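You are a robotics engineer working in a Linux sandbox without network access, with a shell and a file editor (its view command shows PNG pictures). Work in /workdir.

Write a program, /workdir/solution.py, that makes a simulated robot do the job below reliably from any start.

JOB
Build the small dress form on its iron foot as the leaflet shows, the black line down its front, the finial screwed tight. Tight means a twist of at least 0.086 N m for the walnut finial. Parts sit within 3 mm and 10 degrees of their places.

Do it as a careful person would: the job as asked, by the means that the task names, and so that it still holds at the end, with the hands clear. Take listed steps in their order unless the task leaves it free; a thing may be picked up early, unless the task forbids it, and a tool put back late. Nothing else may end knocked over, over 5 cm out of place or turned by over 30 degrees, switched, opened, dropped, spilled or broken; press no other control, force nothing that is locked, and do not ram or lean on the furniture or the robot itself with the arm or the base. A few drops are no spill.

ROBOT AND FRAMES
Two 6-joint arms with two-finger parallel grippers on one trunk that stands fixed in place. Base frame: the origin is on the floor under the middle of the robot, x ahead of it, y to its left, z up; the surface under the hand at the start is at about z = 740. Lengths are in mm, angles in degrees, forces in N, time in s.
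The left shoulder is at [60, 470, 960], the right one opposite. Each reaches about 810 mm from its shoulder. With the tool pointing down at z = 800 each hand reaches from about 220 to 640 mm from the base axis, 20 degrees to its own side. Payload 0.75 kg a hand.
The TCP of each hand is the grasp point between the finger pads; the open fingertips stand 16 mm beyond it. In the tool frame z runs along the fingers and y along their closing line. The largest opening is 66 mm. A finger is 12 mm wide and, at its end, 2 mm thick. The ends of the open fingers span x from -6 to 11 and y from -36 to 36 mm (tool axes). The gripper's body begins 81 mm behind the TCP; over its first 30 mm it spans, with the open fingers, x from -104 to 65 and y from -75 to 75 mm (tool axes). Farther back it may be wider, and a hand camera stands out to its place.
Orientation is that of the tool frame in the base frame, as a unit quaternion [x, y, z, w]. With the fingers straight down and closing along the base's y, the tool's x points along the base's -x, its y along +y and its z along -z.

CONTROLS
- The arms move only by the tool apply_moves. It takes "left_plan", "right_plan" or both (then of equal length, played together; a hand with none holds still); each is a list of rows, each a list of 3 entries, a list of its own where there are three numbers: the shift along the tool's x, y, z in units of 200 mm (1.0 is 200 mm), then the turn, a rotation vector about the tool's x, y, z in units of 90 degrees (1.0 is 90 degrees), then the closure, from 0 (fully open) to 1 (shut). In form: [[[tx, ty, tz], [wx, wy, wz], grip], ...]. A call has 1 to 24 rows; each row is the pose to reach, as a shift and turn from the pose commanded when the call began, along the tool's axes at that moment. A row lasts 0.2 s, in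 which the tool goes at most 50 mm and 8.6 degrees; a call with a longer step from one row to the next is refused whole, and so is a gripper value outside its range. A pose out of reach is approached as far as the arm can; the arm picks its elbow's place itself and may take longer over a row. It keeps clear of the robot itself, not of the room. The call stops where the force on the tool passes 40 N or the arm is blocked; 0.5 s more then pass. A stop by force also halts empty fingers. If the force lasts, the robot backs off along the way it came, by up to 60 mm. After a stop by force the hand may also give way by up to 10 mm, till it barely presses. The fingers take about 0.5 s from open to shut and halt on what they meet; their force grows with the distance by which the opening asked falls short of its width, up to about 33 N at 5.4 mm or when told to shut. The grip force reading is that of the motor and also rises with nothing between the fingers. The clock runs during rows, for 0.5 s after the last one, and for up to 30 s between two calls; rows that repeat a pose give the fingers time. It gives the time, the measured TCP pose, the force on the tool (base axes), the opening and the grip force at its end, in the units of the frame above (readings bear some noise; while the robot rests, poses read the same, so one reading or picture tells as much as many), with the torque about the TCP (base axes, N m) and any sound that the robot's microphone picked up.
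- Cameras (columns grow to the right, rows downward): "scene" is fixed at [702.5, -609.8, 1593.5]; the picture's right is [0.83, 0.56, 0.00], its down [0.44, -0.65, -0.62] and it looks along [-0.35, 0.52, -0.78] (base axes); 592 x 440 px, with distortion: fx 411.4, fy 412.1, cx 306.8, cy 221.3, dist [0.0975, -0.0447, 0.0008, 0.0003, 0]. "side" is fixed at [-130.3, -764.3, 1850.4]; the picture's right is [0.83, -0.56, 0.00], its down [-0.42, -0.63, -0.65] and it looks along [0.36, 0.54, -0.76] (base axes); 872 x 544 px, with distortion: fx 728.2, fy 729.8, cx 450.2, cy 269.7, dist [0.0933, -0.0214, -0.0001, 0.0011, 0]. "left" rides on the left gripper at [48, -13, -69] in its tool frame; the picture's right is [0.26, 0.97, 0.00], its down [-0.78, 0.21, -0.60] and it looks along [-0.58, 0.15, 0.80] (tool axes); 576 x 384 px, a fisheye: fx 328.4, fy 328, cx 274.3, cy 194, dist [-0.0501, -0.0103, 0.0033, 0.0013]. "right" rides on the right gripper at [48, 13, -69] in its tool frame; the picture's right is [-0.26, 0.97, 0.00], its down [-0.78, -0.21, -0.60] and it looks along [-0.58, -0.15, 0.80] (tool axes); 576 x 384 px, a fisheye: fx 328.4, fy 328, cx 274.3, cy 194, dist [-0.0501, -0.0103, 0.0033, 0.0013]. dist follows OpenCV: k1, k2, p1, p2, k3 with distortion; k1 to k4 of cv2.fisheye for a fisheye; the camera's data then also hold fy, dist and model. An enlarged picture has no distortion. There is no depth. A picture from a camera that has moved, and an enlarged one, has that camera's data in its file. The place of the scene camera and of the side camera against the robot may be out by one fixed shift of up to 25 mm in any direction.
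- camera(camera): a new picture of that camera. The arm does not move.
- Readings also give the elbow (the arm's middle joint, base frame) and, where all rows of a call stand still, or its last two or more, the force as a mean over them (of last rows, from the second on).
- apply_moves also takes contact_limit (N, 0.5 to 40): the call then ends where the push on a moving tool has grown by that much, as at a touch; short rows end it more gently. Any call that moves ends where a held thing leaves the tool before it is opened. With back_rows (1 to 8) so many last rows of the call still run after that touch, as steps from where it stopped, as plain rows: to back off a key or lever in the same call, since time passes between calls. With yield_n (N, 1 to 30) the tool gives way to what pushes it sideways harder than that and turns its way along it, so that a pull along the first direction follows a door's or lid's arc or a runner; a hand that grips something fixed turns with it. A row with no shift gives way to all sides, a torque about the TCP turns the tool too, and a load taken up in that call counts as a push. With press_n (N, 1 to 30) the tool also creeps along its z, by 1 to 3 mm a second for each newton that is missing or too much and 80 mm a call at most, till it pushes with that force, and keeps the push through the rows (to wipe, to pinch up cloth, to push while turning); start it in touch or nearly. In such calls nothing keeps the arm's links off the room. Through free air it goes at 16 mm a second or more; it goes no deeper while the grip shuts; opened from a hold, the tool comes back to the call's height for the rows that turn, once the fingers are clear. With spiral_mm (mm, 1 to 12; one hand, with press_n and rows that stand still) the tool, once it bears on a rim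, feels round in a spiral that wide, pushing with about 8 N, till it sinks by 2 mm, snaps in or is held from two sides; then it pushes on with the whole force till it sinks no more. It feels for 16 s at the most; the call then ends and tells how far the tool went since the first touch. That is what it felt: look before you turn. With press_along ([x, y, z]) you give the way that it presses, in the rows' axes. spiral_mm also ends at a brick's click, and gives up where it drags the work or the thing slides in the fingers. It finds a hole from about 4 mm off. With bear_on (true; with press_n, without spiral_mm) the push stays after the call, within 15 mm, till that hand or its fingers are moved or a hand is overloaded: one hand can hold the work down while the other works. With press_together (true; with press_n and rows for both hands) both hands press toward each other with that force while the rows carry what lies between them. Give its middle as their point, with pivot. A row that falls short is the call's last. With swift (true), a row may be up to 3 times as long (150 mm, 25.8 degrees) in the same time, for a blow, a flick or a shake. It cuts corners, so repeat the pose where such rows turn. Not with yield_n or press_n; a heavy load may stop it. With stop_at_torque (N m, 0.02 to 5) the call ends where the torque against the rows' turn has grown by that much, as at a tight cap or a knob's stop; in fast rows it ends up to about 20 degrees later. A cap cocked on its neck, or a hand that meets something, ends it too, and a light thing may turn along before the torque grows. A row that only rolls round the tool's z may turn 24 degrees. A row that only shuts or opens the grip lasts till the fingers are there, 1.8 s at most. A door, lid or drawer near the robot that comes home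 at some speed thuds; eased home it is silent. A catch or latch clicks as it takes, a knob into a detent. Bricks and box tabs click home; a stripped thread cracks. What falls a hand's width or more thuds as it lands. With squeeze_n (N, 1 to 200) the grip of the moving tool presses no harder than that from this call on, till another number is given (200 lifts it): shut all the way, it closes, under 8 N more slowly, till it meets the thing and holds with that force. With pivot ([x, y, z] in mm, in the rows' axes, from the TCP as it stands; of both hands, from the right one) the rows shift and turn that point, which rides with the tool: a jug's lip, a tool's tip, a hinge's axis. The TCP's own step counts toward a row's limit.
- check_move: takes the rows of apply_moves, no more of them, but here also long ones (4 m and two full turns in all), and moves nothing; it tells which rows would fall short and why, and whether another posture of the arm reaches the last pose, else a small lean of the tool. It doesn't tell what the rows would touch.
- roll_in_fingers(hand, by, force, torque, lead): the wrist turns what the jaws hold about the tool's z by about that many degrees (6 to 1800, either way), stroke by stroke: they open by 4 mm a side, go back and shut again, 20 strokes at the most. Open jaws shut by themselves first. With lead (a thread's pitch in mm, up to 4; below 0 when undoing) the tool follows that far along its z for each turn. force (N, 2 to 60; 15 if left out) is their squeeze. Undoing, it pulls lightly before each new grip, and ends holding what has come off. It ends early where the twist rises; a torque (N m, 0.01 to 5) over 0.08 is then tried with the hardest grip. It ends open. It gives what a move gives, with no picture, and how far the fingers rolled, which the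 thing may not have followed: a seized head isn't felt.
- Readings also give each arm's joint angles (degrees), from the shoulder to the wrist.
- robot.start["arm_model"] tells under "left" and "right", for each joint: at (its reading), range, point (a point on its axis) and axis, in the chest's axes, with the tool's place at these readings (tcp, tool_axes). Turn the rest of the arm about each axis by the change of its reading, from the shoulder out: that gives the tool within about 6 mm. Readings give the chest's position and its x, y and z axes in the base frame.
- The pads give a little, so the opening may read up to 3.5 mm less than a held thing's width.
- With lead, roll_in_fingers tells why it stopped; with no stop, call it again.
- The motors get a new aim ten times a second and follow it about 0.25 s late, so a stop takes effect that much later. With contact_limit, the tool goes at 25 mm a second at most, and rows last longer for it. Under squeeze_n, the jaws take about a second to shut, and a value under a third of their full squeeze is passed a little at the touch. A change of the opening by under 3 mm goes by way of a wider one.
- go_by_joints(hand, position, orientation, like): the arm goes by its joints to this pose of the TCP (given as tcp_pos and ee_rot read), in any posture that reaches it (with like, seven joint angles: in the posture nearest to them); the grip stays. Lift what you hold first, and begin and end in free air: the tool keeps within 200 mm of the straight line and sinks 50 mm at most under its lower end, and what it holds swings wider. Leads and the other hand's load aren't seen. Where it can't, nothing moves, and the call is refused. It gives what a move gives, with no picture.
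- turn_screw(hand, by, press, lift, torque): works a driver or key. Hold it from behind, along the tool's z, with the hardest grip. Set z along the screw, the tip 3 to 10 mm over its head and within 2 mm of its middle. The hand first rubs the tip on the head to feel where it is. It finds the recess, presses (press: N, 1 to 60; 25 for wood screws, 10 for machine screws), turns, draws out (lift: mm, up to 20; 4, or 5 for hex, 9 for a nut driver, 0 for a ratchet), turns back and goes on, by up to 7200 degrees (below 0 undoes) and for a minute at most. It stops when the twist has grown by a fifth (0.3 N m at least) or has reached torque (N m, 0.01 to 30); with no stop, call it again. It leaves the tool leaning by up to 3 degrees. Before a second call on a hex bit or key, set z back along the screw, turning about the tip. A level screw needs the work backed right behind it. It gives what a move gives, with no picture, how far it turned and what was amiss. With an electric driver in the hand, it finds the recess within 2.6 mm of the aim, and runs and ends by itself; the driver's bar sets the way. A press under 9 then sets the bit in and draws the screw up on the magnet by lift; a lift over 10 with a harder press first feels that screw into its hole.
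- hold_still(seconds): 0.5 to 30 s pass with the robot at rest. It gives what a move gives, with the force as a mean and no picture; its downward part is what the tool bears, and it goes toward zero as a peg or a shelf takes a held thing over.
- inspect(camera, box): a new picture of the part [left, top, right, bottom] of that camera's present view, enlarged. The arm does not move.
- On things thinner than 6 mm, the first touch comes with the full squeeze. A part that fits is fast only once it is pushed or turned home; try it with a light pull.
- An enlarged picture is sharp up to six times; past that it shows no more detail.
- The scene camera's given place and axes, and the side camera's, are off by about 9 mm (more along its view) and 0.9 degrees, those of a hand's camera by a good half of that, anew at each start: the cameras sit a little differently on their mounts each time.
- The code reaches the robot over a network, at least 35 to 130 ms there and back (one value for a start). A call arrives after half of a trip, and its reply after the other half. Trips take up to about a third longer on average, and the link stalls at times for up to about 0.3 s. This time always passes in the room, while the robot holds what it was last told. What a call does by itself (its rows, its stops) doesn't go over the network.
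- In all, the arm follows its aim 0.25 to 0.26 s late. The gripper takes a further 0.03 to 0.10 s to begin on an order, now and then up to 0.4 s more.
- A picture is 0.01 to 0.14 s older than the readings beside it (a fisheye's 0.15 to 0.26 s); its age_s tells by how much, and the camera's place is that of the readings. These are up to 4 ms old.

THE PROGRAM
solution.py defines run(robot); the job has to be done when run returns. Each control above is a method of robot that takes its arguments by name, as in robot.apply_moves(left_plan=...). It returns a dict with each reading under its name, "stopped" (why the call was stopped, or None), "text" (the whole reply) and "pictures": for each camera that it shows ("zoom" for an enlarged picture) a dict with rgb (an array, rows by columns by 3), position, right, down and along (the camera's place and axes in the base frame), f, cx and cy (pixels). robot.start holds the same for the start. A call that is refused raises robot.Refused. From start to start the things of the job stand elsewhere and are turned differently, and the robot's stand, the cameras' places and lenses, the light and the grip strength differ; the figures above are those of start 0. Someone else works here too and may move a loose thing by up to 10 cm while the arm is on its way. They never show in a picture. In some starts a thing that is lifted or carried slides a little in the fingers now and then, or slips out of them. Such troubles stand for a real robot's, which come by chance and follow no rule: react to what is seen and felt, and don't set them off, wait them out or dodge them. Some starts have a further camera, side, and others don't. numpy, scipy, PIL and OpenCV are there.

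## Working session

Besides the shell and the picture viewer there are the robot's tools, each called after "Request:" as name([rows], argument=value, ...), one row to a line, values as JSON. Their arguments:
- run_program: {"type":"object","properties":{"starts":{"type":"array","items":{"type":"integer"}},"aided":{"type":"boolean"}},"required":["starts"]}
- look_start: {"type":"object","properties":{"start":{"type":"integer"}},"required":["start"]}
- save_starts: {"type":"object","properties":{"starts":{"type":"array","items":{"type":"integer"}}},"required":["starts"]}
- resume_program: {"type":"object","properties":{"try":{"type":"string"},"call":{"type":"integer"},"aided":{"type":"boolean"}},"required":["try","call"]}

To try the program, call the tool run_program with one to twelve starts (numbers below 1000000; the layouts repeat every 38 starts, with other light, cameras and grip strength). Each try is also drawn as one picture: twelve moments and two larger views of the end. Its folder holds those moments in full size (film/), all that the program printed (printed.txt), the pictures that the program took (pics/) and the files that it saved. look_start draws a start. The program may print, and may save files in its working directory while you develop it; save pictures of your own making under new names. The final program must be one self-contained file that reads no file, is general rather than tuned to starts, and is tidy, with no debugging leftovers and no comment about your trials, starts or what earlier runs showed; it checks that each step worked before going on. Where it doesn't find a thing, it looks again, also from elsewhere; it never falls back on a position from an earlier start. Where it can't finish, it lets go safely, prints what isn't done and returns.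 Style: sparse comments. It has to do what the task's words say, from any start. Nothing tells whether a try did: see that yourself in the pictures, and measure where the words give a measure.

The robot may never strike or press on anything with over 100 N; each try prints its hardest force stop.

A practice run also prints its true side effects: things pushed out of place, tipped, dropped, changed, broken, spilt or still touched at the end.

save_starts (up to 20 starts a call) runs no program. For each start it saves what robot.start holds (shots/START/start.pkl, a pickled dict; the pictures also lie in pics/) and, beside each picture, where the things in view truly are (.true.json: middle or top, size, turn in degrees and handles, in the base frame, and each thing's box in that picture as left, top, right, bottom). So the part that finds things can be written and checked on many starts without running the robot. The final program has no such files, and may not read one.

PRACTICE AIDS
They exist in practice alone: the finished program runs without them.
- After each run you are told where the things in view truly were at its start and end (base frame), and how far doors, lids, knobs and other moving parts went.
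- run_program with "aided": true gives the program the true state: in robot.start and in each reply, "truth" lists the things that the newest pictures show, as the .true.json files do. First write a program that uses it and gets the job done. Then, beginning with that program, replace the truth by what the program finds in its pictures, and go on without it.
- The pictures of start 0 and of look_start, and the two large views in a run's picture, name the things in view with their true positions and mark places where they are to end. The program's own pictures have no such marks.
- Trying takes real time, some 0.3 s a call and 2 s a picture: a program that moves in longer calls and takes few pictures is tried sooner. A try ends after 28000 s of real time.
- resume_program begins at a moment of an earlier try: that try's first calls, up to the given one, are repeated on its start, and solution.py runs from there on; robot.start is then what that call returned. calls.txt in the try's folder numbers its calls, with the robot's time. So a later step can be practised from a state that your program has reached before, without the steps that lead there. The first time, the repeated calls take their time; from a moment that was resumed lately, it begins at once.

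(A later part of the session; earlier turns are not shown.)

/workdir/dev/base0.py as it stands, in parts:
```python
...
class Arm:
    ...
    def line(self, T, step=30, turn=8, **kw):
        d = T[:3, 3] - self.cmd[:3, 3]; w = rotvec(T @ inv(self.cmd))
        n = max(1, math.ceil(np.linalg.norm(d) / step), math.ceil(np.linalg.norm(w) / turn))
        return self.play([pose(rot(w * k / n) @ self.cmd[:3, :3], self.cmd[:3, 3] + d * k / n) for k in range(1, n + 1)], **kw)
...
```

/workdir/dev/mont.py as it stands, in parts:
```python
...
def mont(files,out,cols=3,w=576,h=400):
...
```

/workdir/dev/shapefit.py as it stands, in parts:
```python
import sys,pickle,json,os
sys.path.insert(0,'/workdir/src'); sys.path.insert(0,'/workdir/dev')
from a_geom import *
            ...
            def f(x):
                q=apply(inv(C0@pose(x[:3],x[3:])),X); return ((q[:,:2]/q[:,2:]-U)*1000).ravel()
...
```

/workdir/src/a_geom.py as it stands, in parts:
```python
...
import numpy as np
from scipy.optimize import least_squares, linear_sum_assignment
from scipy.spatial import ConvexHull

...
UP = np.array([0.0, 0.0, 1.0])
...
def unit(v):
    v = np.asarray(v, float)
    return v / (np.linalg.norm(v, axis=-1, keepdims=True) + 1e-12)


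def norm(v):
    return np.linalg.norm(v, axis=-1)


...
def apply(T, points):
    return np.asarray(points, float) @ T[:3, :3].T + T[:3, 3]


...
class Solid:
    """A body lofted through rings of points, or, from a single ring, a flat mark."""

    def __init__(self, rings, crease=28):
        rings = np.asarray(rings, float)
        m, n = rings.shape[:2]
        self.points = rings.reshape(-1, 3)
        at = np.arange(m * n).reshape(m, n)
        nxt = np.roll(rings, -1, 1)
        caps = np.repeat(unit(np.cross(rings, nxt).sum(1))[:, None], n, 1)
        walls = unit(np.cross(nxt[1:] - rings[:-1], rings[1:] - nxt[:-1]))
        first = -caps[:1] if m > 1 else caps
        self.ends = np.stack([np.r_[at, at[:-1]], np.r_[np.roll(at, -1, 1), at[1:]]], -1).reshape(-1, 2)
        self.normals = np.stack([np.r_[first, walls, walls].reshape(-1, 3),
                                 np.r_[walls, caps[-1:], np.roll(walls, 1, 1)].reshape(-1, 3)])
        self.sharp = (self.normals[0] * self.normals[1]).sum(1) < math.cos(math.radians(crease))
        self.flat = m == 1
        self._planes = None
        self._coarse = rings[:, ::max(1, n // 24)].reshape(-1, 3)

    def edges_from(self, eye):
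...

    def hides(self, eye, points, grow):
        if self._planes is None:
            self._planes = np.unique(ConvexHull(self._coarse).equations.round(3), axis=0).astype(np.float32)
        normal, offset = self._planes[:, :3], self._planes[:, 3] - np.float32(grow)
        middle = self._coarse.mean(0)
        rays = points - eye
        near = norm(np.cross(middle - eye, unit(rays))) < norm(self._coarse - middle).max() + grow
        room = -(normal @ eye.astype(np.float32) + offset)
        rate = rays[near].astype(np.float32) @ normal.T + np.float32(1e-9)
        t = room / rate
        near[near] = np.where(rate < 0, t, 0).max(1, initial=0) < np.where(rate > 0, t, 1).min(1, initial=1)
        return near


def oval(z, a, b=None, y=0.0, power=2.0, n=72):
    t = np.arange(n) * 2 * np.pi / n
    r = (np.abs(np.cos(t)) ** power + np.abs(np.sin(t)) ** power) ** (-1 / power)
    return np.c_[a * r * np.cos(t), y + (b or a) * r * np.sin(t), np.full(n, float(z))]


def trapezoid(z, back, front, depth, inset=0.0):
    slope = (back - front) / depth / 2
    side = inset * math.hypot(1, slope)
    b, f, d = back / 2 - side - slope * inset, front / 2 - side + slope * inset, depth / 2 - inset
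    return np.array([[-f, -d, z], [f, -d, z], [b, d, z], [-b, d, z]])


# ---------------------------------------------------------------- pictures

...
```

```bash
cd /workdir; cat dev/e3.py; cat dev/e2.py; cat dev/mont.py; python3 -c "
import pickle,numpy as np
np.set_printoptions(precision=2,suppress=True,linewidth=170)
P,O,C=pickle.load(open('dev/sf.pkl','rb'))
for k,v in P.items(): print(k,v.round(2).tolist())
"; python3 -c "
import json
d=json.load(open('/workdir/shots/0/pics/000_scene.true.json')); print(json.dumps(d)[:1800])"; ls shots/0/pics
```

```text
def run(robot):
    g=Rig(robot); s=robot.start; rng=np.random.default_rng(1)
    log=[]
    def tiles(cam):
        c=s['pictures'][cam]; H,W=c['rgb'].shape[:2]
        g.zoom(cam,[0,0,W,H],'wide')
        y0=(s['left_tcp_pos'][1]+s['right_tcp_pos'][1])/2+20
        for y in (-375,-125,125,375):
            for x in (345,555):
                P=np.array([[x+a*140,y0+y+b*160,z] for a in(-1,1) for b in(-1,1) for z in(745,790)])-c['position']
                u=c['cx']+c['f']*(P@c['right'])/(P@c['along']); v=c['cy']+c['f']*(P@c['down'])/(P@c['along'])
                k=.85; m=u.mean(),v.mean(); u=m[0]+(u-m[0])*k; v=m[1]+(v-m[1])*k
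                b=[max(0,u.min()),max(0,v.min()),min(W,u.max()),min(H,v.max())]
                if b[2]-b[0]>30 and b[3]-b[1]>30: g.zoom(cam,b,'tile')
    def both(TL,TR):
        g.L.joint(TL); g.R.joint(TR)
    if s['left_tcp_pos']==[340.8,91.9,1021.4]:
        a,b=g.R,g.L
        off=np.array([.49,-.18,-.12,-1.26,.18,-3.45])
        def go(T,n=2,**kw):
            q=a.ik(T)-off; a.joint(a.fk(q))
            for i in range(n): a.joint(a.fk(a.ik(a.cmd)+q-a.ik(a.T)))
        b.joint(pose(down(-70,50),[300,60,1000]))
        for n,p,yaw in (('neck',(551,-305,768),20),('waist',None,0),('rib',(597,-228,772),-24),('finial',(427,-23,770),50),('shoulder',(353,-269,769),-22)):
            if p is None: continue
            T=pose(down(yaw),p); U=T.copy(); U[2,3]+=70; V=T.copy(); V[2,3]+=25
            go(U,0); go(V,1); D=a.cmd.copy(); D[2,3]-=25; a.line(D,step=8)
            a.play([D],grip=1); print(n,a.get('width'),a.get('grip_force'),a.T[:3,3]); g.zoom('right',[150,0,420,270],'held'+n)
            a.joint(U); print(a.get('width'))
            a.joint(pose(down(70,100),[330,-70,1000])); g.zoom('left',[190,60,370,300],'under'+n); g.zoom('right',[150,0,420,270],'held'+n)
            if n in('finial','shoulder'):
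                for y in (0,90):
                    a.joint(pose(down(y+10,0),[330,-110,1020])); g.zoom('left',[190,60,370,300],'side'+n)
            a.joint(U); a.line(D,step=10); a.play([D],grip=0); a.line(U)
        b.joint(pose(down(-85,55),[330,200,1020]))
        for y in (0,90,180):
            a.joint(pose(down(y,0),[330,-230,930])); g.zoom('left',[170,30,390,350],'gripper')
    else:
        tiles('scene')
        for a in (g.L,g.R): g.zoom(a.side,[100,70,460,384],'fingers')
        for y in (130,380):
            both(pose(down(170,-33),[430,y,1070]),pose(down(190,-33),[430,-y,1070]))
            for a in (g.L,g.R): g.zoom(a.side,[120,10,440,374],'swath')
        both(pose(down(170,-33),[430,400,1070]),pose(down(0,0),[430,-250,900]))
        a=g.R
        q=a.ik(a.cmd)
        for i in range(14):
            qq=q+rng.uniform(-1.5,1.5,6)*(1 if i<10 else .6)
            a.play([a.fk(qq)]*(1+i%2),grip=(0,.3,.6,1)[min(i,3)]); log.append((a.ik(a.cmd),a.ik(a.T),a.T,a.get('wrist_force'),a.get('wrist_torque'),a.get('joint angles')))
            if i<4: g.zoom('right',[100,70,460,384],'fingers')
        pickle.dump(log,open('log.pkl','wb'))
    g.save()
def run(robot):
    g=Rig(robot); t0=time.time(); a=g.R
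    def show(tag):
        print(tag,round(time.time()-t0,1),g.last['time'],a.get('tcp_pos'),np.round(a.cmd[:3,3],1),a.get('wrist_force'),a.get('width'),a.get('grip_force'),g.last['stopped'])
    print(t0)
    R=down(41,28)
    tip=lambda p: pose(R,np.array(p,float)-R@[2,0,13])
    a.joint(tip([522,-60,830])); show('above')
    g.zoom('right',[100,20,450,370],'above')
    T=tip([522,-60,790]); a.line(T); show('low')
    e=T[:3,3]-a.T[:3,3]
    r=a.line(tip([522+e[0],-60+e[1],755]),step=3,contact_limit=4); show('touch'); print(r['text'])
    a.play([a.cmd]*2,grip=1); show('shut')
    g.zoom('right',[100,20,450,370],'shut'); g.fixed('scene',[522,-60,780],90)
    for k in range(3):
        T=a.cmd.copy(); T[:3,3]+=[-25,-30,0]; a.line(T,step=8); show('drag')
    g.zoom('right',[100,20,450,370],'drag'); g.fixed('scene',[450,-150,780],90)
    for k in range(3):
        T=a.cmd.copy(); T[2,3]+=12; a.line(T,step=8); show('lift')
    g.fixed('scene',[450,-150,780],90)
    T=a.cmd.copy(); T[2,3]-=36; a.line(T,step=4); show('down')
    a.play([a.cmd]*2,grip=0); show('open')
    T=a.cmd.copy(); T[2,3]+=100; a.line(T); show('up')
    g.call('hold_still',seconds=10); show('hold')
    g.save()
import sys
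from PIL import Image, ImageDraw
def mont(files,out,cols=3,w=576,h=400):
    rows=(len(files)+cols-1)//cols
    W=Image.new('RGB',(w*cols,h*rows))
    for i,f in enumerate(files):
        im=Image.open(f).convert('RGB') if isinstance(f,str) else Image.fromarray(f)
        s=min(w/im.width,h/im.height)
        if abs(s-1)>0.01: im=im.resize((int(im.width*s),int(im.height*s)),Image.LANCZOS)
        ImageDraw.Draw(im).text((3,3),f.split('/')[-1] if isinstance(f,str) else str(i),fill=(255,0,255))
        W.paste(im,((i%cols)*w,(i//cols)*h))
    W.save(out)
if __name__=='__main__':
    cols,w,h=map(int,sys.argv[1:4])
    mont(sys.argv[4:],'/tmp/m.png',cols,w,h)
a [41.99, 42.92, 43.54, 43.89, 43.99, 43.57, 42.62, 41.43, 40.05, 38.17, 35.84, 33.5, 31.54, 30.09, 29.5, 29.95, 31.04, 32.17, 33.41, 34.76, 35.99, 36.9, 37.63, 38.26, 39.57, 41.28, 43.33, 44.83, 44.61, 42.93, 39.16, 31.33, 18.98]
b [26.46, 27.11, 27.53, 27.83, 28.02, 27.84, 27.35, 26.73, 26.05, 25.05, 23.81, 22.64, 21.76, 21.16, 20.98, 21.25, 21.81, 22.66, 23.71, 24.75, 25.61, 26.29, 26.53, 25.87, 25.29, 24.01, 22.88, 21.79, 20.74, 19.5, 18.03, 16.34, 14.61]
c [1.52, 1.82, 1.99, 2.06, 2.02, 1.88, 1.63, 1.33, 1.01, 0.68, 0.35, 0.07, -0.18, -0.43, -0.68, -0.93, -1.23, -1.63, -2.1, -2.59, -3.03, -3.36, -3.35, -2.78, -1.7, -0.76, -0.08, 0.42, 0.77, 0.99, 1.03, 0.86, 0.44]
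n [2.33]
h [24.01]
big [31.9, 21.94, 13.94, 8.99, 1.93, 1.74]
small [15.07, 8.01, 11.05, 9.09, 1.92, 1.78]
line [0.93]
plate [12.96, 41.61, 25.51, 41.95, 26.51, 2.33, 1.57]
column [54.96, 13.4, 13.28, 12.94, 12.36, 12.67, 13.22, 13.53]
foot [7.26, 9.08, 12.4, 13.5, 15.3, 16.27, 20.0, 13.55, 39.98, 4.05, 14.32, 60.04]
neck [20.02, 13.56, 12.82, 12.45, 12.59, 39.98, 2.93, 1.99, 1.57]
ring [9.95, 14.53, 3.49]
finial [8.93, 10.86, 12.67, 12.8, 12.51, 9.54, 7.15, 1.98, 24.95]
g [0.02, 0.1, 0.12, 0.07, 0.03, 0.04, 0.06, 0.06, 0.07, 0.1, 0.11, 0.11, 0.12, 0.15, 0.18, 0.16, 0.05, 0.07, 0.28, 0.65, 1.25, 2.14, 2.56, 1.67, 0.06, 0.47, 0.46, 0.22, 0.05, 0.03, 0.06, 0.03, -0.09]
lobe [2.69, 3.66]
{"time_s": 0.0, "things": [{"name": "black iron foot", "centre": [522.0, -60.0, 763.0], "size": [120.0, 120.0, 29.0], "yaw": -90.0, "tilt": 0, "foot_top_z": [749.0, 778.0], "box": [340, 229, 389, 271]}, {"name": "walnut column", "centre": [375.0, 62.0, 781.0], "size": [27.0, 27.0, 64.0], "yaw": 30.0, "tilt": 0, "foot_top_z": [749.0, 813.0], "box": [334, 176, 346, 198]}, {"name": "walnut hem plate", "centre": [406.0, 267.0, 760.0], "size": [84.0, 53.0, 22.0], "yaw": 85.0, "tilt": 0, "foot_top_z": [749.0, 771.0], "box": [372, 143, 396, 164]}, {"name": "linen hem section", "centre": [433.0, -435.0, 765.0], "size": [88.0, 56.0, 33.0], "yaw": 43.0, "tilt": 0, "foot_top_z": [749.0, 782.0], "box": [213, 337, 259, 371]}, {"name": "linen hip section", "centre": [480.0, 83.0, 765.0], "size": [88.0, 56.0, 33.0], "yaw": -113.0, "tilt": 0, "foot_top_z": [749.0, 782.0], "box": [362, 191, 392, 216]}, {"name": "linen belly section", "centre": [578.0, -378.0, 765.0], "size": [80.0, 52.0, 33.0], "yaw": 178.0, "tilt": 0, "foot_top_z": [749.0, 782.0], "box": [294, 354, 331, 390]}, {"name": "linen waist section",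 "centre": [315.0, 297.0, 765.0], "size": [63.0, 44.0, 33.0], "yaw": 48.0, "tilt": 0, "foot_top_z": [749.0, 782.0], "box": [351, 127, 373, 144]}, {"name": "linen rib section", "centre": [597.0, -228.0, 765.0], "size": [72.0, 52.0, 33.0], "yaw": -24.0, "tilt": 0, "foot_top_z": [749.0, 782.0], "box": [344, 299, 374, 332]}, {"name": "linen bust section", "centre": [306.0, 53.0, 765.0], "size": [79.0, 56.0, 33.0], "yaw": 85.0, "tilt": 0, "foot_top_z": [749.0, 782.0], "box": [303, 170, 328, 195]}, {"name": "linen shoulder section", "centre": [353.0, -269.0, 765.0], "size": [90.0, 50.0, 33.0], "yaw": -22.0, "tilt": 0, "foot_top_z": [749.0, 782.0], "box": [244, 260, 271, 292]}, {"name": "l
000_left.json
000_left.png
000_left.true.json
000_right.json
000_right.png
000_right.true.json
000_scene.json
000_scene.png
000_scene.true.json
000_side.json
000_side.png
000_side.true.json
```

View /workdir/start0/pics/000_scene.png

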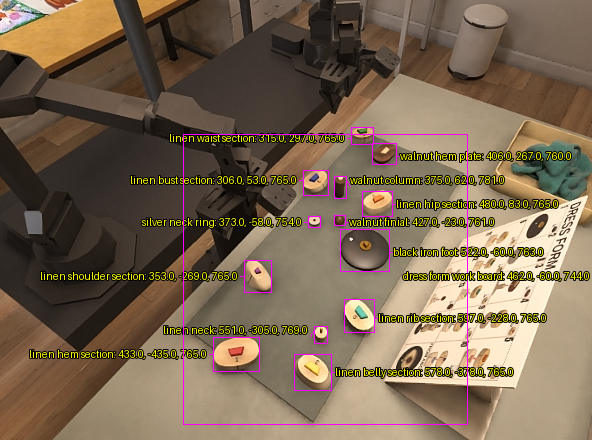

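```bash
cd /workdir; cat > /tmp/v.py <<'E'
import pickle,sys
sys.path.insert(0,'dev')
from mont import mont
S=pickle.load(open('runs/006_start9/shots.pkl','rb'))
print([(s['tag'],s['cam'],s['rgb'].shape[:2],round(s['f'])) for s in S])
mont([s['rgb'] for s in S if s['tag'] in('wide','tile')],'/tmp/m.png',3,592,444)
mont([s['rgb'] for s in S if s['tag'] in('fingers','swath')],'/tmp/m2.png',5,384,384)
E
python3 /tmp/v.py
```

```text
[('wide', 'scene', (444, 592), 611), ('tile', 'scene', (444, 592), 1785), ('tile', 'scene', (444, 592), 1916), ('tile', 'scene', (444, 592), 2341), ('tile', 'scene', (444, 592), 2428), ('tile', 'scene', (444, 592), 2915), ('tile', 'scene', (444, 592), 2821), ('tile', 'scene', (444, 592), 3362), ('tile', 'scene', (444, 592), 3260), ('fingers', 'left', (576, 576), 384), ('fingers', 'right', (576, 576), 384), ('swath', 'left', (576, 576), 397), ('swath', 'right', (576, 576), 397), ('swath', 'left', (576, 576), 397), ('swath', 'right', (576, 576), 397), ('fingers', 'right', (576, 576), 384), ('fingers', 'right', (576, 576), 384), ('fingers', 'right', (576, 576), 384), ('fingers', 'right', (576, 576), 384)]
```

View /tmp/m.png

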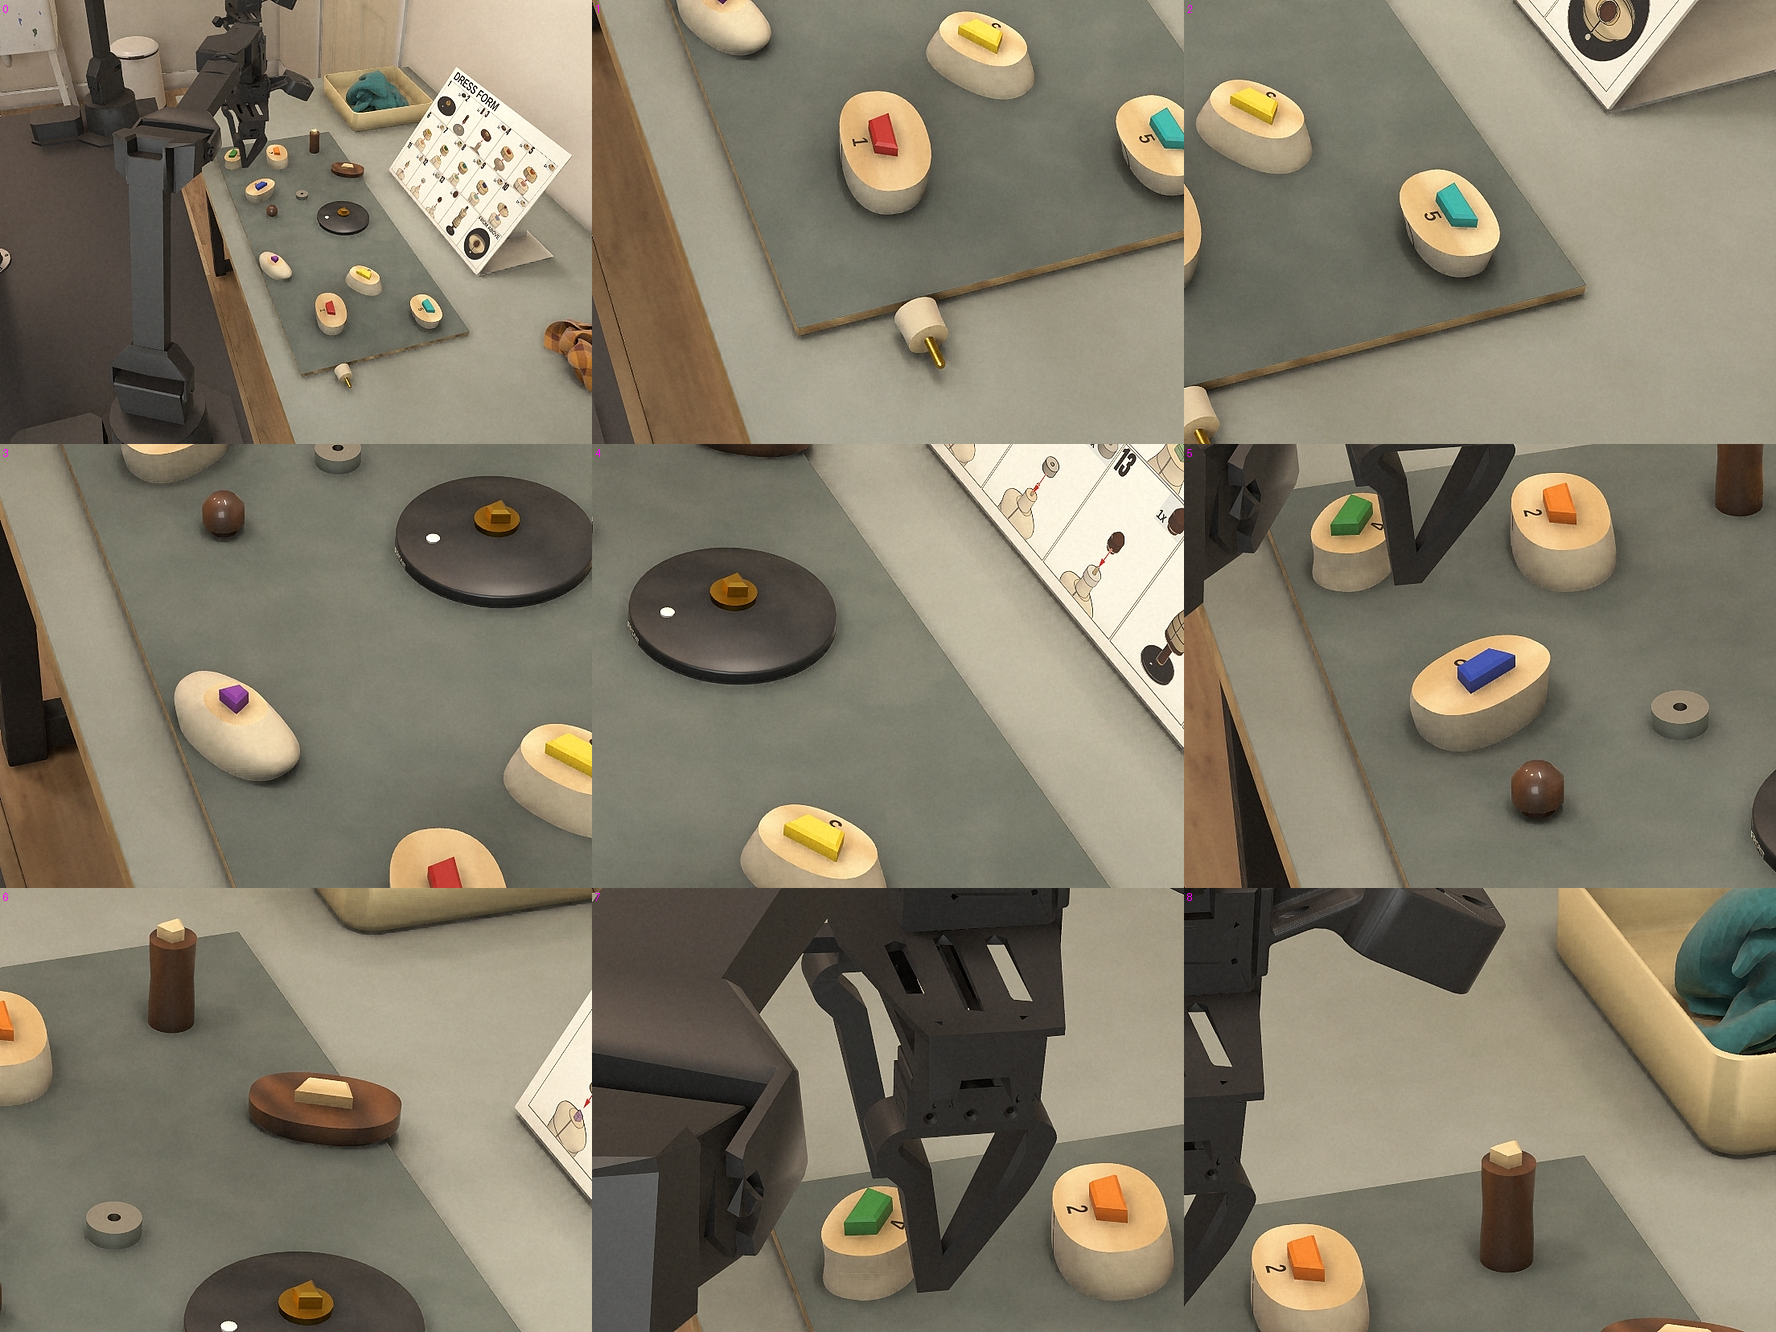

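View /tmp/m2.png

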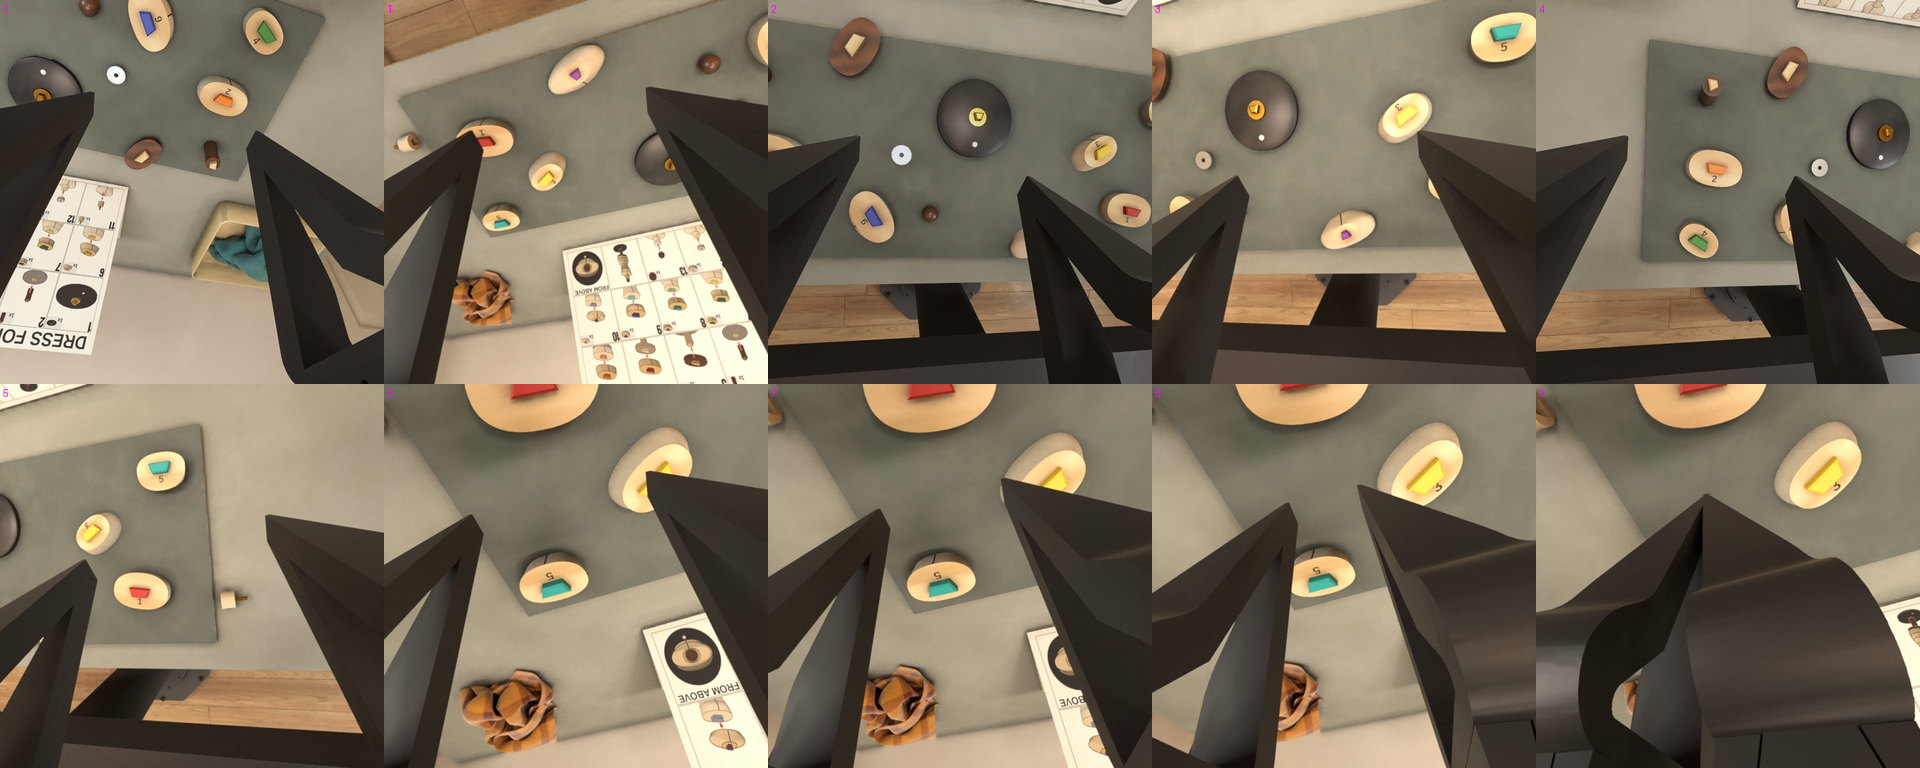

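```bash
cd /workdir; cat > /tmp/v.py <<'E'
import pickle,sys,numpy as np,cv2
np.set_printoptions(precision=2,suppress=True,linewidth=170)
im=np.full((2*400,3*560,3),255,np.uint8)
for si,s in enumerate((1,2,4,7,9,11,13,14,17)):
    L=pickle.load(open(f'runs/006_start{s}/log.pkl','rb'))
    C=np.array([l[0] for l in L]); Q=np.array([l[1] for l in L])
    if si==0: print(C[0],Q[0],L[0][5])
    col=tuple(int(v) for v in np.random.default_rng(si).integers(0,220,3))
    for j in range(6):
        x=C[1:,j]-Q[:-1,j]; y=Q[1:,j]-Q[:-1,j]; ox,oy=(j%3)*560+280,(j//3)*400+200
        for k in range(-3,4): cv2.line(im,(ox+k*80,oy-190),(ox+k*80,oy+190),(200,)*3 if k else (0,0,0)); 
        for k in range(-2,3): cv2.line(im,(ox-260,oy+k*80),(ox+260,oy+k*80),(200,)*3 if k else (0,0,0))
        for a,b in zip(x,y): cv2.circle(im,(int(ox+a*80),int(oy-b*80)),2,col,-1)
    E=(C-Q)[1:]; D=np.diff(Q,axis=0)
    print(s,np.array([E[D[:,j]>.15,j].mean() for j in range(6)]),np.array([E[D[:,j]<-.15,j].mean() for j in range(6)]))
cv2.imwrite('/tmp/m.png',im)
for s in range(20):
    d=pickle.load(open(f'shots/{s}/start.pkl','rb'))
    if s<3: print(d['chest position'],d['chest axes'],[k for k in d], d['arm_model']['right'] if s==0 else '')
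E
python3 /tmp/v.py
```

```text
[30.77 20.95 93.52  1.35 65.25 30.51] [30.52 20.83 93.7   0.69 65.62 30.81] [30.5, 20.9, 0.0, 93.7, 0.8, 65.7, 30.6]
1 [ 0.32  0.14  0.55  0.49 -0.25  0.  ] [-0.27 -1.16  0.18  0.14 -0.43 -0.39]
2 [0.25 0.21 0.31 0.07 0.05 0.22] [-0.35 -0.92 -0.1  -0.33 -0.14 -0.17]
4 [ 0.19  0.45  0.2  -0.42  0.32  0.19] [-0.28 -0.81 -0.26 -0.75 -0.04 -0.02]
7 [ 0.3   0.57  0.04 -0.64  0.32  0.39] [-0.13 -0.69 -0.35 -0.74  0.08  0.1 ]
9 [ 0.35  0.58  0.52 -0.65 -0.09  0.49] [-0.23 -0.93   nan -0.86 -0.05  0.22]
11 [ 0.13  0.52  0.19  0.56  0.18 -0.  ] [-0.21 -0.76 -0.3   0.27  0.05 -0.33]
13 [ 0.25  0.27  0.54  0.26 -0.06  0.15] [-0.3  -1.   -0.3  -0.02 -0.03 -0.48]
14 [ 0.22  0.43  0.33 -0.38  0.09  0.26] [-0.14 -0.96 -0.17 -0.69  0.08 -0.03]
17 [0.11 0.28 0.3  0.05 0.15 0.34] [-0.22 -0.81  0.17 -0.34 -0.25 -0.26]
[0.1, 0.1, 960.0] [[1.0, 0.0, 0.0], [0.0, 1.0, 0.0], [0.0, 0.0, 1.0]] ['stopped', 'text', 'time', 'left_tcp_pos', 'left_ee_rot', 'left_wrist_force', 'left_wrist_torque', 'left_width', 'left_grip_force', 'left_joint angles', 'left_elbow', 'right_tcp_pos', 'right_ee_rot', 'right_wrist_force', 'right_wrist_torque', 'right_width', 'right_grip_force', 'right_joint angles', 'right_elbow', 'chest position', 'chest axes', 'pictures', 'arm_model'] {'at': [30.97, -1.06, 0.0, 105.36, -0.02, 76.75, 30.81], 'range': [[-175.0, 175.0], [-104.0, 70.0], [0.0, 0.0], [2.0, 178.0], [-175.0, 175.0], [-105.0, 126.0], [-175.0, 175.0]], 'point': [[60.0, -470.0, -48.0], [60.0, -470.0, 0.0], [60.0, -470.0, 0.0], [106.3, -442.2, 301.0], [272.5, -342.5, 251.6], [355.6, -292.6, 226.9], [353.9, -293.6, 122.2]], 'axis': [[0.0, 0.0, 1.0], [-0.5146, 0.8574, 0.0], [0.0, 0.0, 0.0], [-0.5146, 0.8574, 0.0], [0.8308, 0.4987, -0.2471], [-0.5147, 0.8574, -0.0003], [-0.0157, -0.0097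, -0.9998]], 'slides': [False, False, False, False, False, False, False], 'tcp': [352.5, -294.5, 27.2], 'tool_axes': [[-0.9999, -0.002, 0.0149], [-0.0022, 1.0, -0.0097], [-0.0149, -0.0097, -0.9998]]}
[0.0, 0.1, 960.0] [[1.0, 0.0, 0.0], [0.0, 1.0, 0.0], [0.0, 0.0, 1.0]] ['stopped', 'text', 'time', 'left_tcp_pos', 'left_ee_rot', 'left_wrist_force', 'left_wrist_torque', 'left_width', 'left_grip_force', 'left_joint angles', 'left_elbow', 'right_tcp_pos', 'right_ee_rot', 'right_wrist_force', 'right_wrist_torque', 'right_width', 'right_grip_force', 'right_joint angles', 'right_elbow', 'chest position', 'chest axes', 'pictures', 'arm_model'] 
[0.1, -0.1, 959.7] [[1.0, 0.0004, 0.0], [-0.0004, 1.0, 0.0], [0.0, 0.0, 1.0]] ['stopped', 'text', 'time', 'left_tcp_pos', 'left_ee_rot', 'left_wrist_force', 'left_wrist_torque', 'left_width', 'left_grip_force', 'left_joint angles', 'left_elbow', 'right_tcp_pos', 'right_ee_rot', 'right_wrist_force', 'right_wrist_torque', 'right_width', 'right_grip_force', 'right_joint angles', 'right_elbow', 'chest position', 'chest axes', 'pictures', 'arm_model'] /tmp/v.py:15: RuntimeWarning: Mean of empty slice.
  print(s,np.array([E[D[:,j]>.15,j].mean() for j in range(6)]),np.array([E[D[:,j]<-.15,j].mean() for j in range(6)]))
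numpy/_core/_methods.py:144: RuntimeWarning: invalid value encountered in scalar divide
  ret = ret.dtype.type(ret / rcount)
```

View /tmp/m.png

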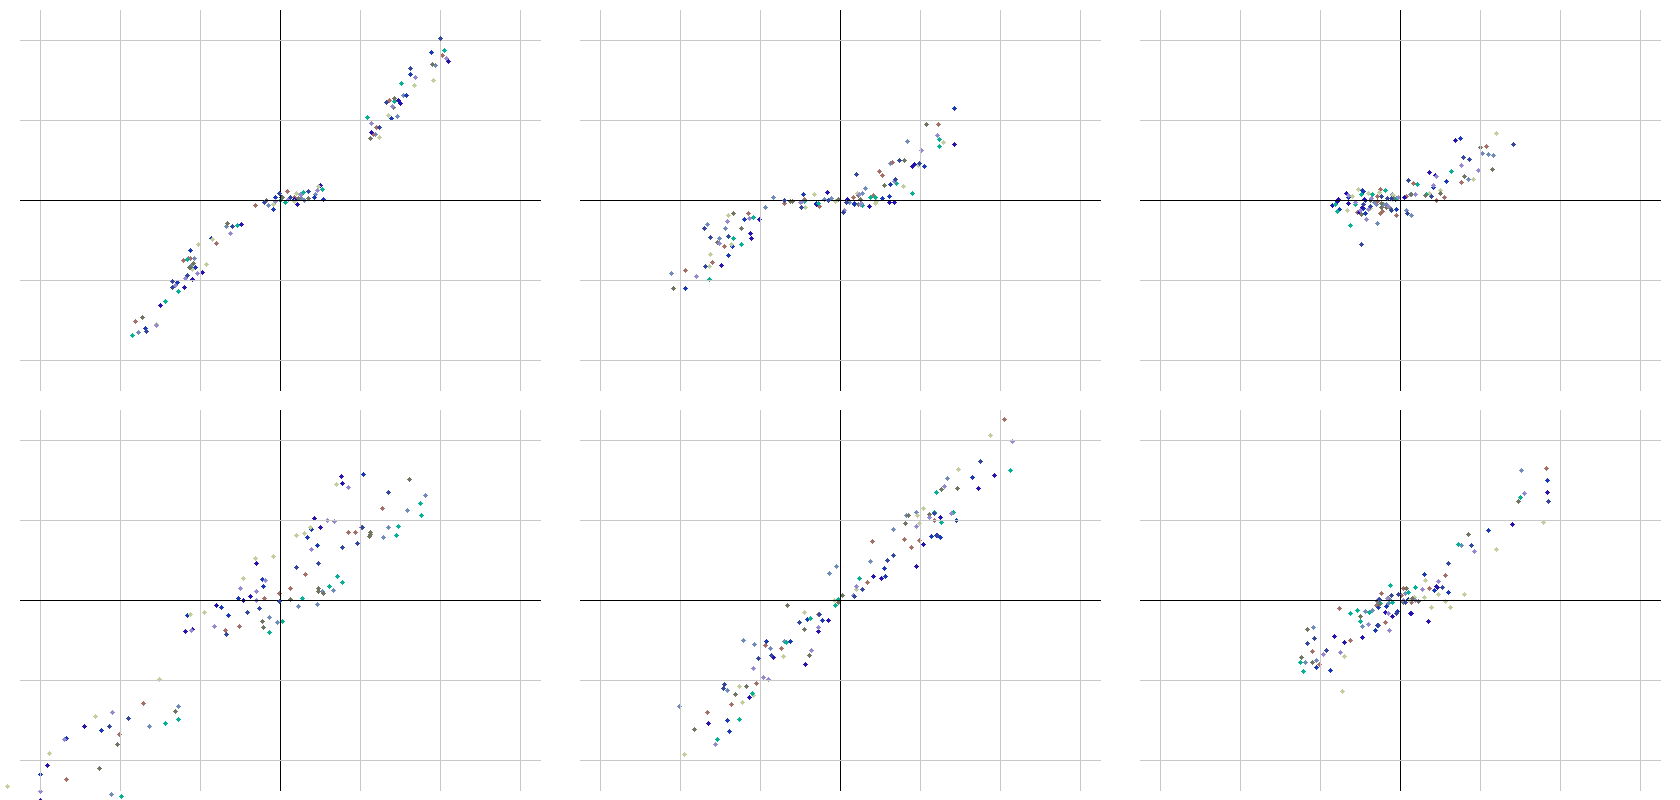

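```bash
cd /workdir; cp src/a_geom.py dev/a_geom.py; sed -i "s#sys.path.insert(0,'/workdir/src'); ##" dev/shapefit.py
python3 - <<'E'
s=open('/workdir/src/a_geom.py').read()
s=s[:s.index('# ---------------------------------------------------------------- pictures')].rstrip()+'\n'
s=s.replace("from scipy.optimize import least_squares, linear_sum_assignment\n","")
s=s.replace('''    def __init__(self, rings, crease=28):
        rings = np.asarray(rings, float)
''','''    def __init__(self, rings, paint=None, crease=28):
        rings = np.asarray(rings, float)
        self.paint = paint
''')
s=s.replace('''        self._coarse = rings[:, ::max(1, n // 24)].reshape(-1, 3)
''','''        self.corners = rings[:, ::max(1, n // 24)].reshape(-1, 3)
        self.middle = (self.corners.min(0) + self.corners.max(0)) / 2
        self.radius = norm(self.corners - self.middle).max()
        some = np.linspace(0, len(self.corners) - 1, min(len(self.corners), 17)).astype(int)
        self.probes = self.middle + 0.6 * (self.corners[some] - self.middle)
''')
a=s.index('    def hides('); b=s.index('def oval(')
s=s[:a]+'''    def hides(self, eye, points, grow):
        rays, middle = points - eye, self.middle - eye
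        near = middle @ middle - (unit(rays) @ middle) ** 2 < (self.radius + grow) ** 2
        if self.flat or not near.any():
            return near & False
        if self._planes is None:
            self._planes = np.unique(ConvexHull(self.corners).equations.round(3), axis=0).astype(np.float32)
        normal, offset = self._planes[:, :3], self._planes[:, 3] - np.float32(grow)
        rate = rays[near].astype(np.float32) @ normal.T + np.float32(1e-9)
        t = -(normal @ eye.astype(np.float32) + offset) / rate
        near[near] = np.where(rate < 0, t, 0).max(1, initial=0) < np.where(rate > 0, t, 1).min(1, initial=1)
        return near


def oval(z, a, front=None, back=None, power=2.0, n=48):
    t = np.arange(n) * 2 * np.pi / n
    r = (np.abs(np.cos(t)) ** power + np.abs(np.sin(t)) ** power) ** (-1 / power)
    return np.c_[a * r * np.cos(t), np.where(t > np.pi, front or a, back or a) * r * np.sin(t), np.full(n, float(z))]


def rectangle(z, x0, x1, y0, y1):
    return np.array([[x0, y0, z], [x1, y0, z], [x1, y1, z], [x0, y1, z]], float)


'''+s[s.index('def trapezoid('):]
open('/workdir/src/a_geom.py','w').write(s)
E
cat > src/b_parts.py <<'E'


# ---------------------------------------------------------------- the kit

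BIG_KEY, SMALL_KEY, PEG = (32, 22, 14), (15, 8, 11), 9
BOARD = np.array([165.0, 390.0, 9.0])

# The torso every 6 mm, its shoulders every 3 mm: half width, depth to the front, depth to the back, bust.
TORSO_LEVELS = np.r_[0:144:6, 144:169:3]
TORSO = np.array([
    [42.0, 42.9, 43.5, 43.9, 44.0, 43.6, 42.6, 41.4, 40.0, 38.2, 35.8, 33.5, 31.5, 30.1, 29.5, 30.0, 31.0,
     32.2, 33.4, 34.8, 36.0, 36.9, 37.6, 38.3, 39.6, 41.3, 43.3, 44.8, 44.6, 42.9, 39.2, 31.3, 19.0],
    [25.0, 25.4, 25.7, 25.9, 26.0, 26.0, 25.8, 25.5, 25.1, 24.5, 23.6, 22.7, 22.1, 21.8, 21.9, 22.4, 23.1,
     24.4, 25.8, 27.3, 28.6, 29.7, 29.9, 28.7, 27.0, 25.3, 23.5, 21.6, 20.0, 18.5, 17.1, 15.5, 14.1],
    [28.0, 28.9, 29.5, 29.9, 30.0, 29.7, 29.0, 28.1, 27.1, 25.7, 24.2, 22.7, 21.6, 20.7, 20.3, 20.3, 20.6,
     21.0, 21.6, 22.2, 22.6, 22.9, 23.2, 23.1, 23.6, 23.3, 22.8, 22.2, 21.5, 20.5, 19.1, 17.2, 15.0],
    [0] * 18 + [0.3, 0.65, 1.25, 2.15, 2.55, 1.65] + [0] * 9]).T


class Part:
    """Origin: the middle of the underside. The front is -y. `height` is where the next part sits."""

    def __init__(self, name, height, solids, is_round=False, keyed=True):
        self.name, self.height, self.solids, self.round, self.keyed = name, height, solids, is_round, keyed
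        self.corners = np.concatenate([solid.corners for solid in solids])
        self.half = np.abs(solids[0].points[:, :2]).max(0)
        self.top = self.corners[:, 2].max()
        self.middle = UP * height / 2
        self.radius = norm(self.corners - self.middle).max()
        self.pose = None

    @property
    def centre(self):
        return apply(self.pose, self.middle)


def peg(z, key, paint):
    return Solid([trapezoid(z, *key), trapezoid(z + PEG - 1.95, *key), trapezoid(z + PEG, *key, 1.75)], paint)


def socket(key):
    return Solid([trapezoid(0, *key, -0.3)[::-1]])


def turned(heights, radii, paint, crease=28, n=48):
    return Solid([oval(z, r, n=n) for z, r in zip(heights, radii)], paint, crease)


def section(name, k, paint, key):
    rings = []
    for z, (a, front, back, bust) in zip(TORSO_LEVELS - 24 * k, TORSO):
        if 0 <= z <= 24:
            ring = oval(z, a, front, back, 2.33, 72)
            aside = np.degrees(np.arctan2(ring[:, 0], -ring[:, 1]))
            swell = bust * sum(np.exp(-((aside - lobe) / 36.6) ** 2) for lobe in (-27, 27))
            rings.append(ring + unit(ring * [1, 1, 0]) * swell[:, None])
    seam = np.array(rings)[:, 54]
    line = Solid([np.r_[seam + [0.93, -0.1, 0], seam[::-1] - [0.93, 0.1, 0]]])
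    rim = [Solid(rings[-1:])] if key == SMALL_KEY else []
    return Part(name, 24, [Solid(rings, "linen", 40), peg(24, key, paint), socket(BIG_KEY), line] + rim)


def make_kit():
    """The parts in the leaflet's order."""
    dome = turned([0, 7.3, 9.1, 12.4, 14.5, 15.5, 16.3], [60, 60, 57, 48, 36, 24, 14], "iron", 70, 72)
    dot = Solid([oval(14.3, 4, n=24) - [0, 40, 0]], "white")
    plate = Solid([oval(0, 41.6, 24.0, 27.1, 2.33, 72), oval(13, 42, 25, 28, 2.33, 72)], "walnut")
    column = turned(np.linspace(0, 55, 7), [13.4, 13.3, 12.9, 12.4, 12.7, 13.2, 13.5], "walnut")
    neck = turned(np.linspace(0, 20, 4), [13.55, 12.8, 12.45, 12.6], "linen")
    stud = turned([20, 38.4, 40], [2.95, 2.95, 2], "brass", 45, 24)
    finial = turned([0, 3, 7, 13, 17, 21, 23.5, 25], [8.9, 10.9, 12.7, 12.8, 12.5, 9.5, 7.2, 2], "walnut", 50)
    bore = Solid([oval(0, 3.5, n=24)[::-1]])
    torso = zip(["hem", "hip", "belly", "waist", "rib", "bust", "shoulder"],
                ["red", "orange", "yellow", "green", "teal", "blue", "purple"])
    return [Part("foot", 20, [dome, peg(20, SMALL_KEY, "brass"), turned([16.3, 20], [13.55] * 2, None), dot], True),
            Part("column", 55, [column, peg(55, SMALL_KEY, "linen"), socket(SMALL_KEY)], True),
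            Part("plate", 13, [plate, peg(13, BIG_KEY, "linen"), socket(SMALL_KEY)]),
            *[section(name, k, paint, BIG_KEY if k < 6 else SMALL_KEY) for k, (name, paint) in enumerate(torso)],
            Part("neck", 20, [neck, stud, socket(SMALL_KEY)], True, False),
            Part("ring", 10, [turned([0, 10], [14.5] * 2, "silver"), Solid([oval(10, 3.5, n=24)]), bore], True, False),
            Part("finial", 25, [finial, bore], True, False)]


def make_board():
    x, y, z = BOARD
    return Part("board", z, [Solid([rectangle(level, -x, x, -y, y) for level in (0, z)])])
E
cat > dev/build.py <<'E'
import glob,sys
def source(extra=()):
    return ''.join(open(f).read() for f in sorted(glob.glob('/workdir/src/*.py'))+list(extra))
if __name__=='__main__':
    open('/workdir/solution.py','w').write(source(sys.argv[1:])); open('/workdir/dev/lib.py','w').write(source())
E
cat > /tmp/v.py <<'E'
import sys; sys.path.insert(0,'/workdir/dev')
from mont import mont
mont([f'runs/006_start0/pics/{f}' for f in sorted(__import__('os').listdir('runs/006_start0/pics')) if f[:3] in('095','097','099','059','061','054') and f.endswith('png')],'/tmp/m.png',3,576,576)
E
python3 /tmp/v.py
```

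```text
(no output)
```

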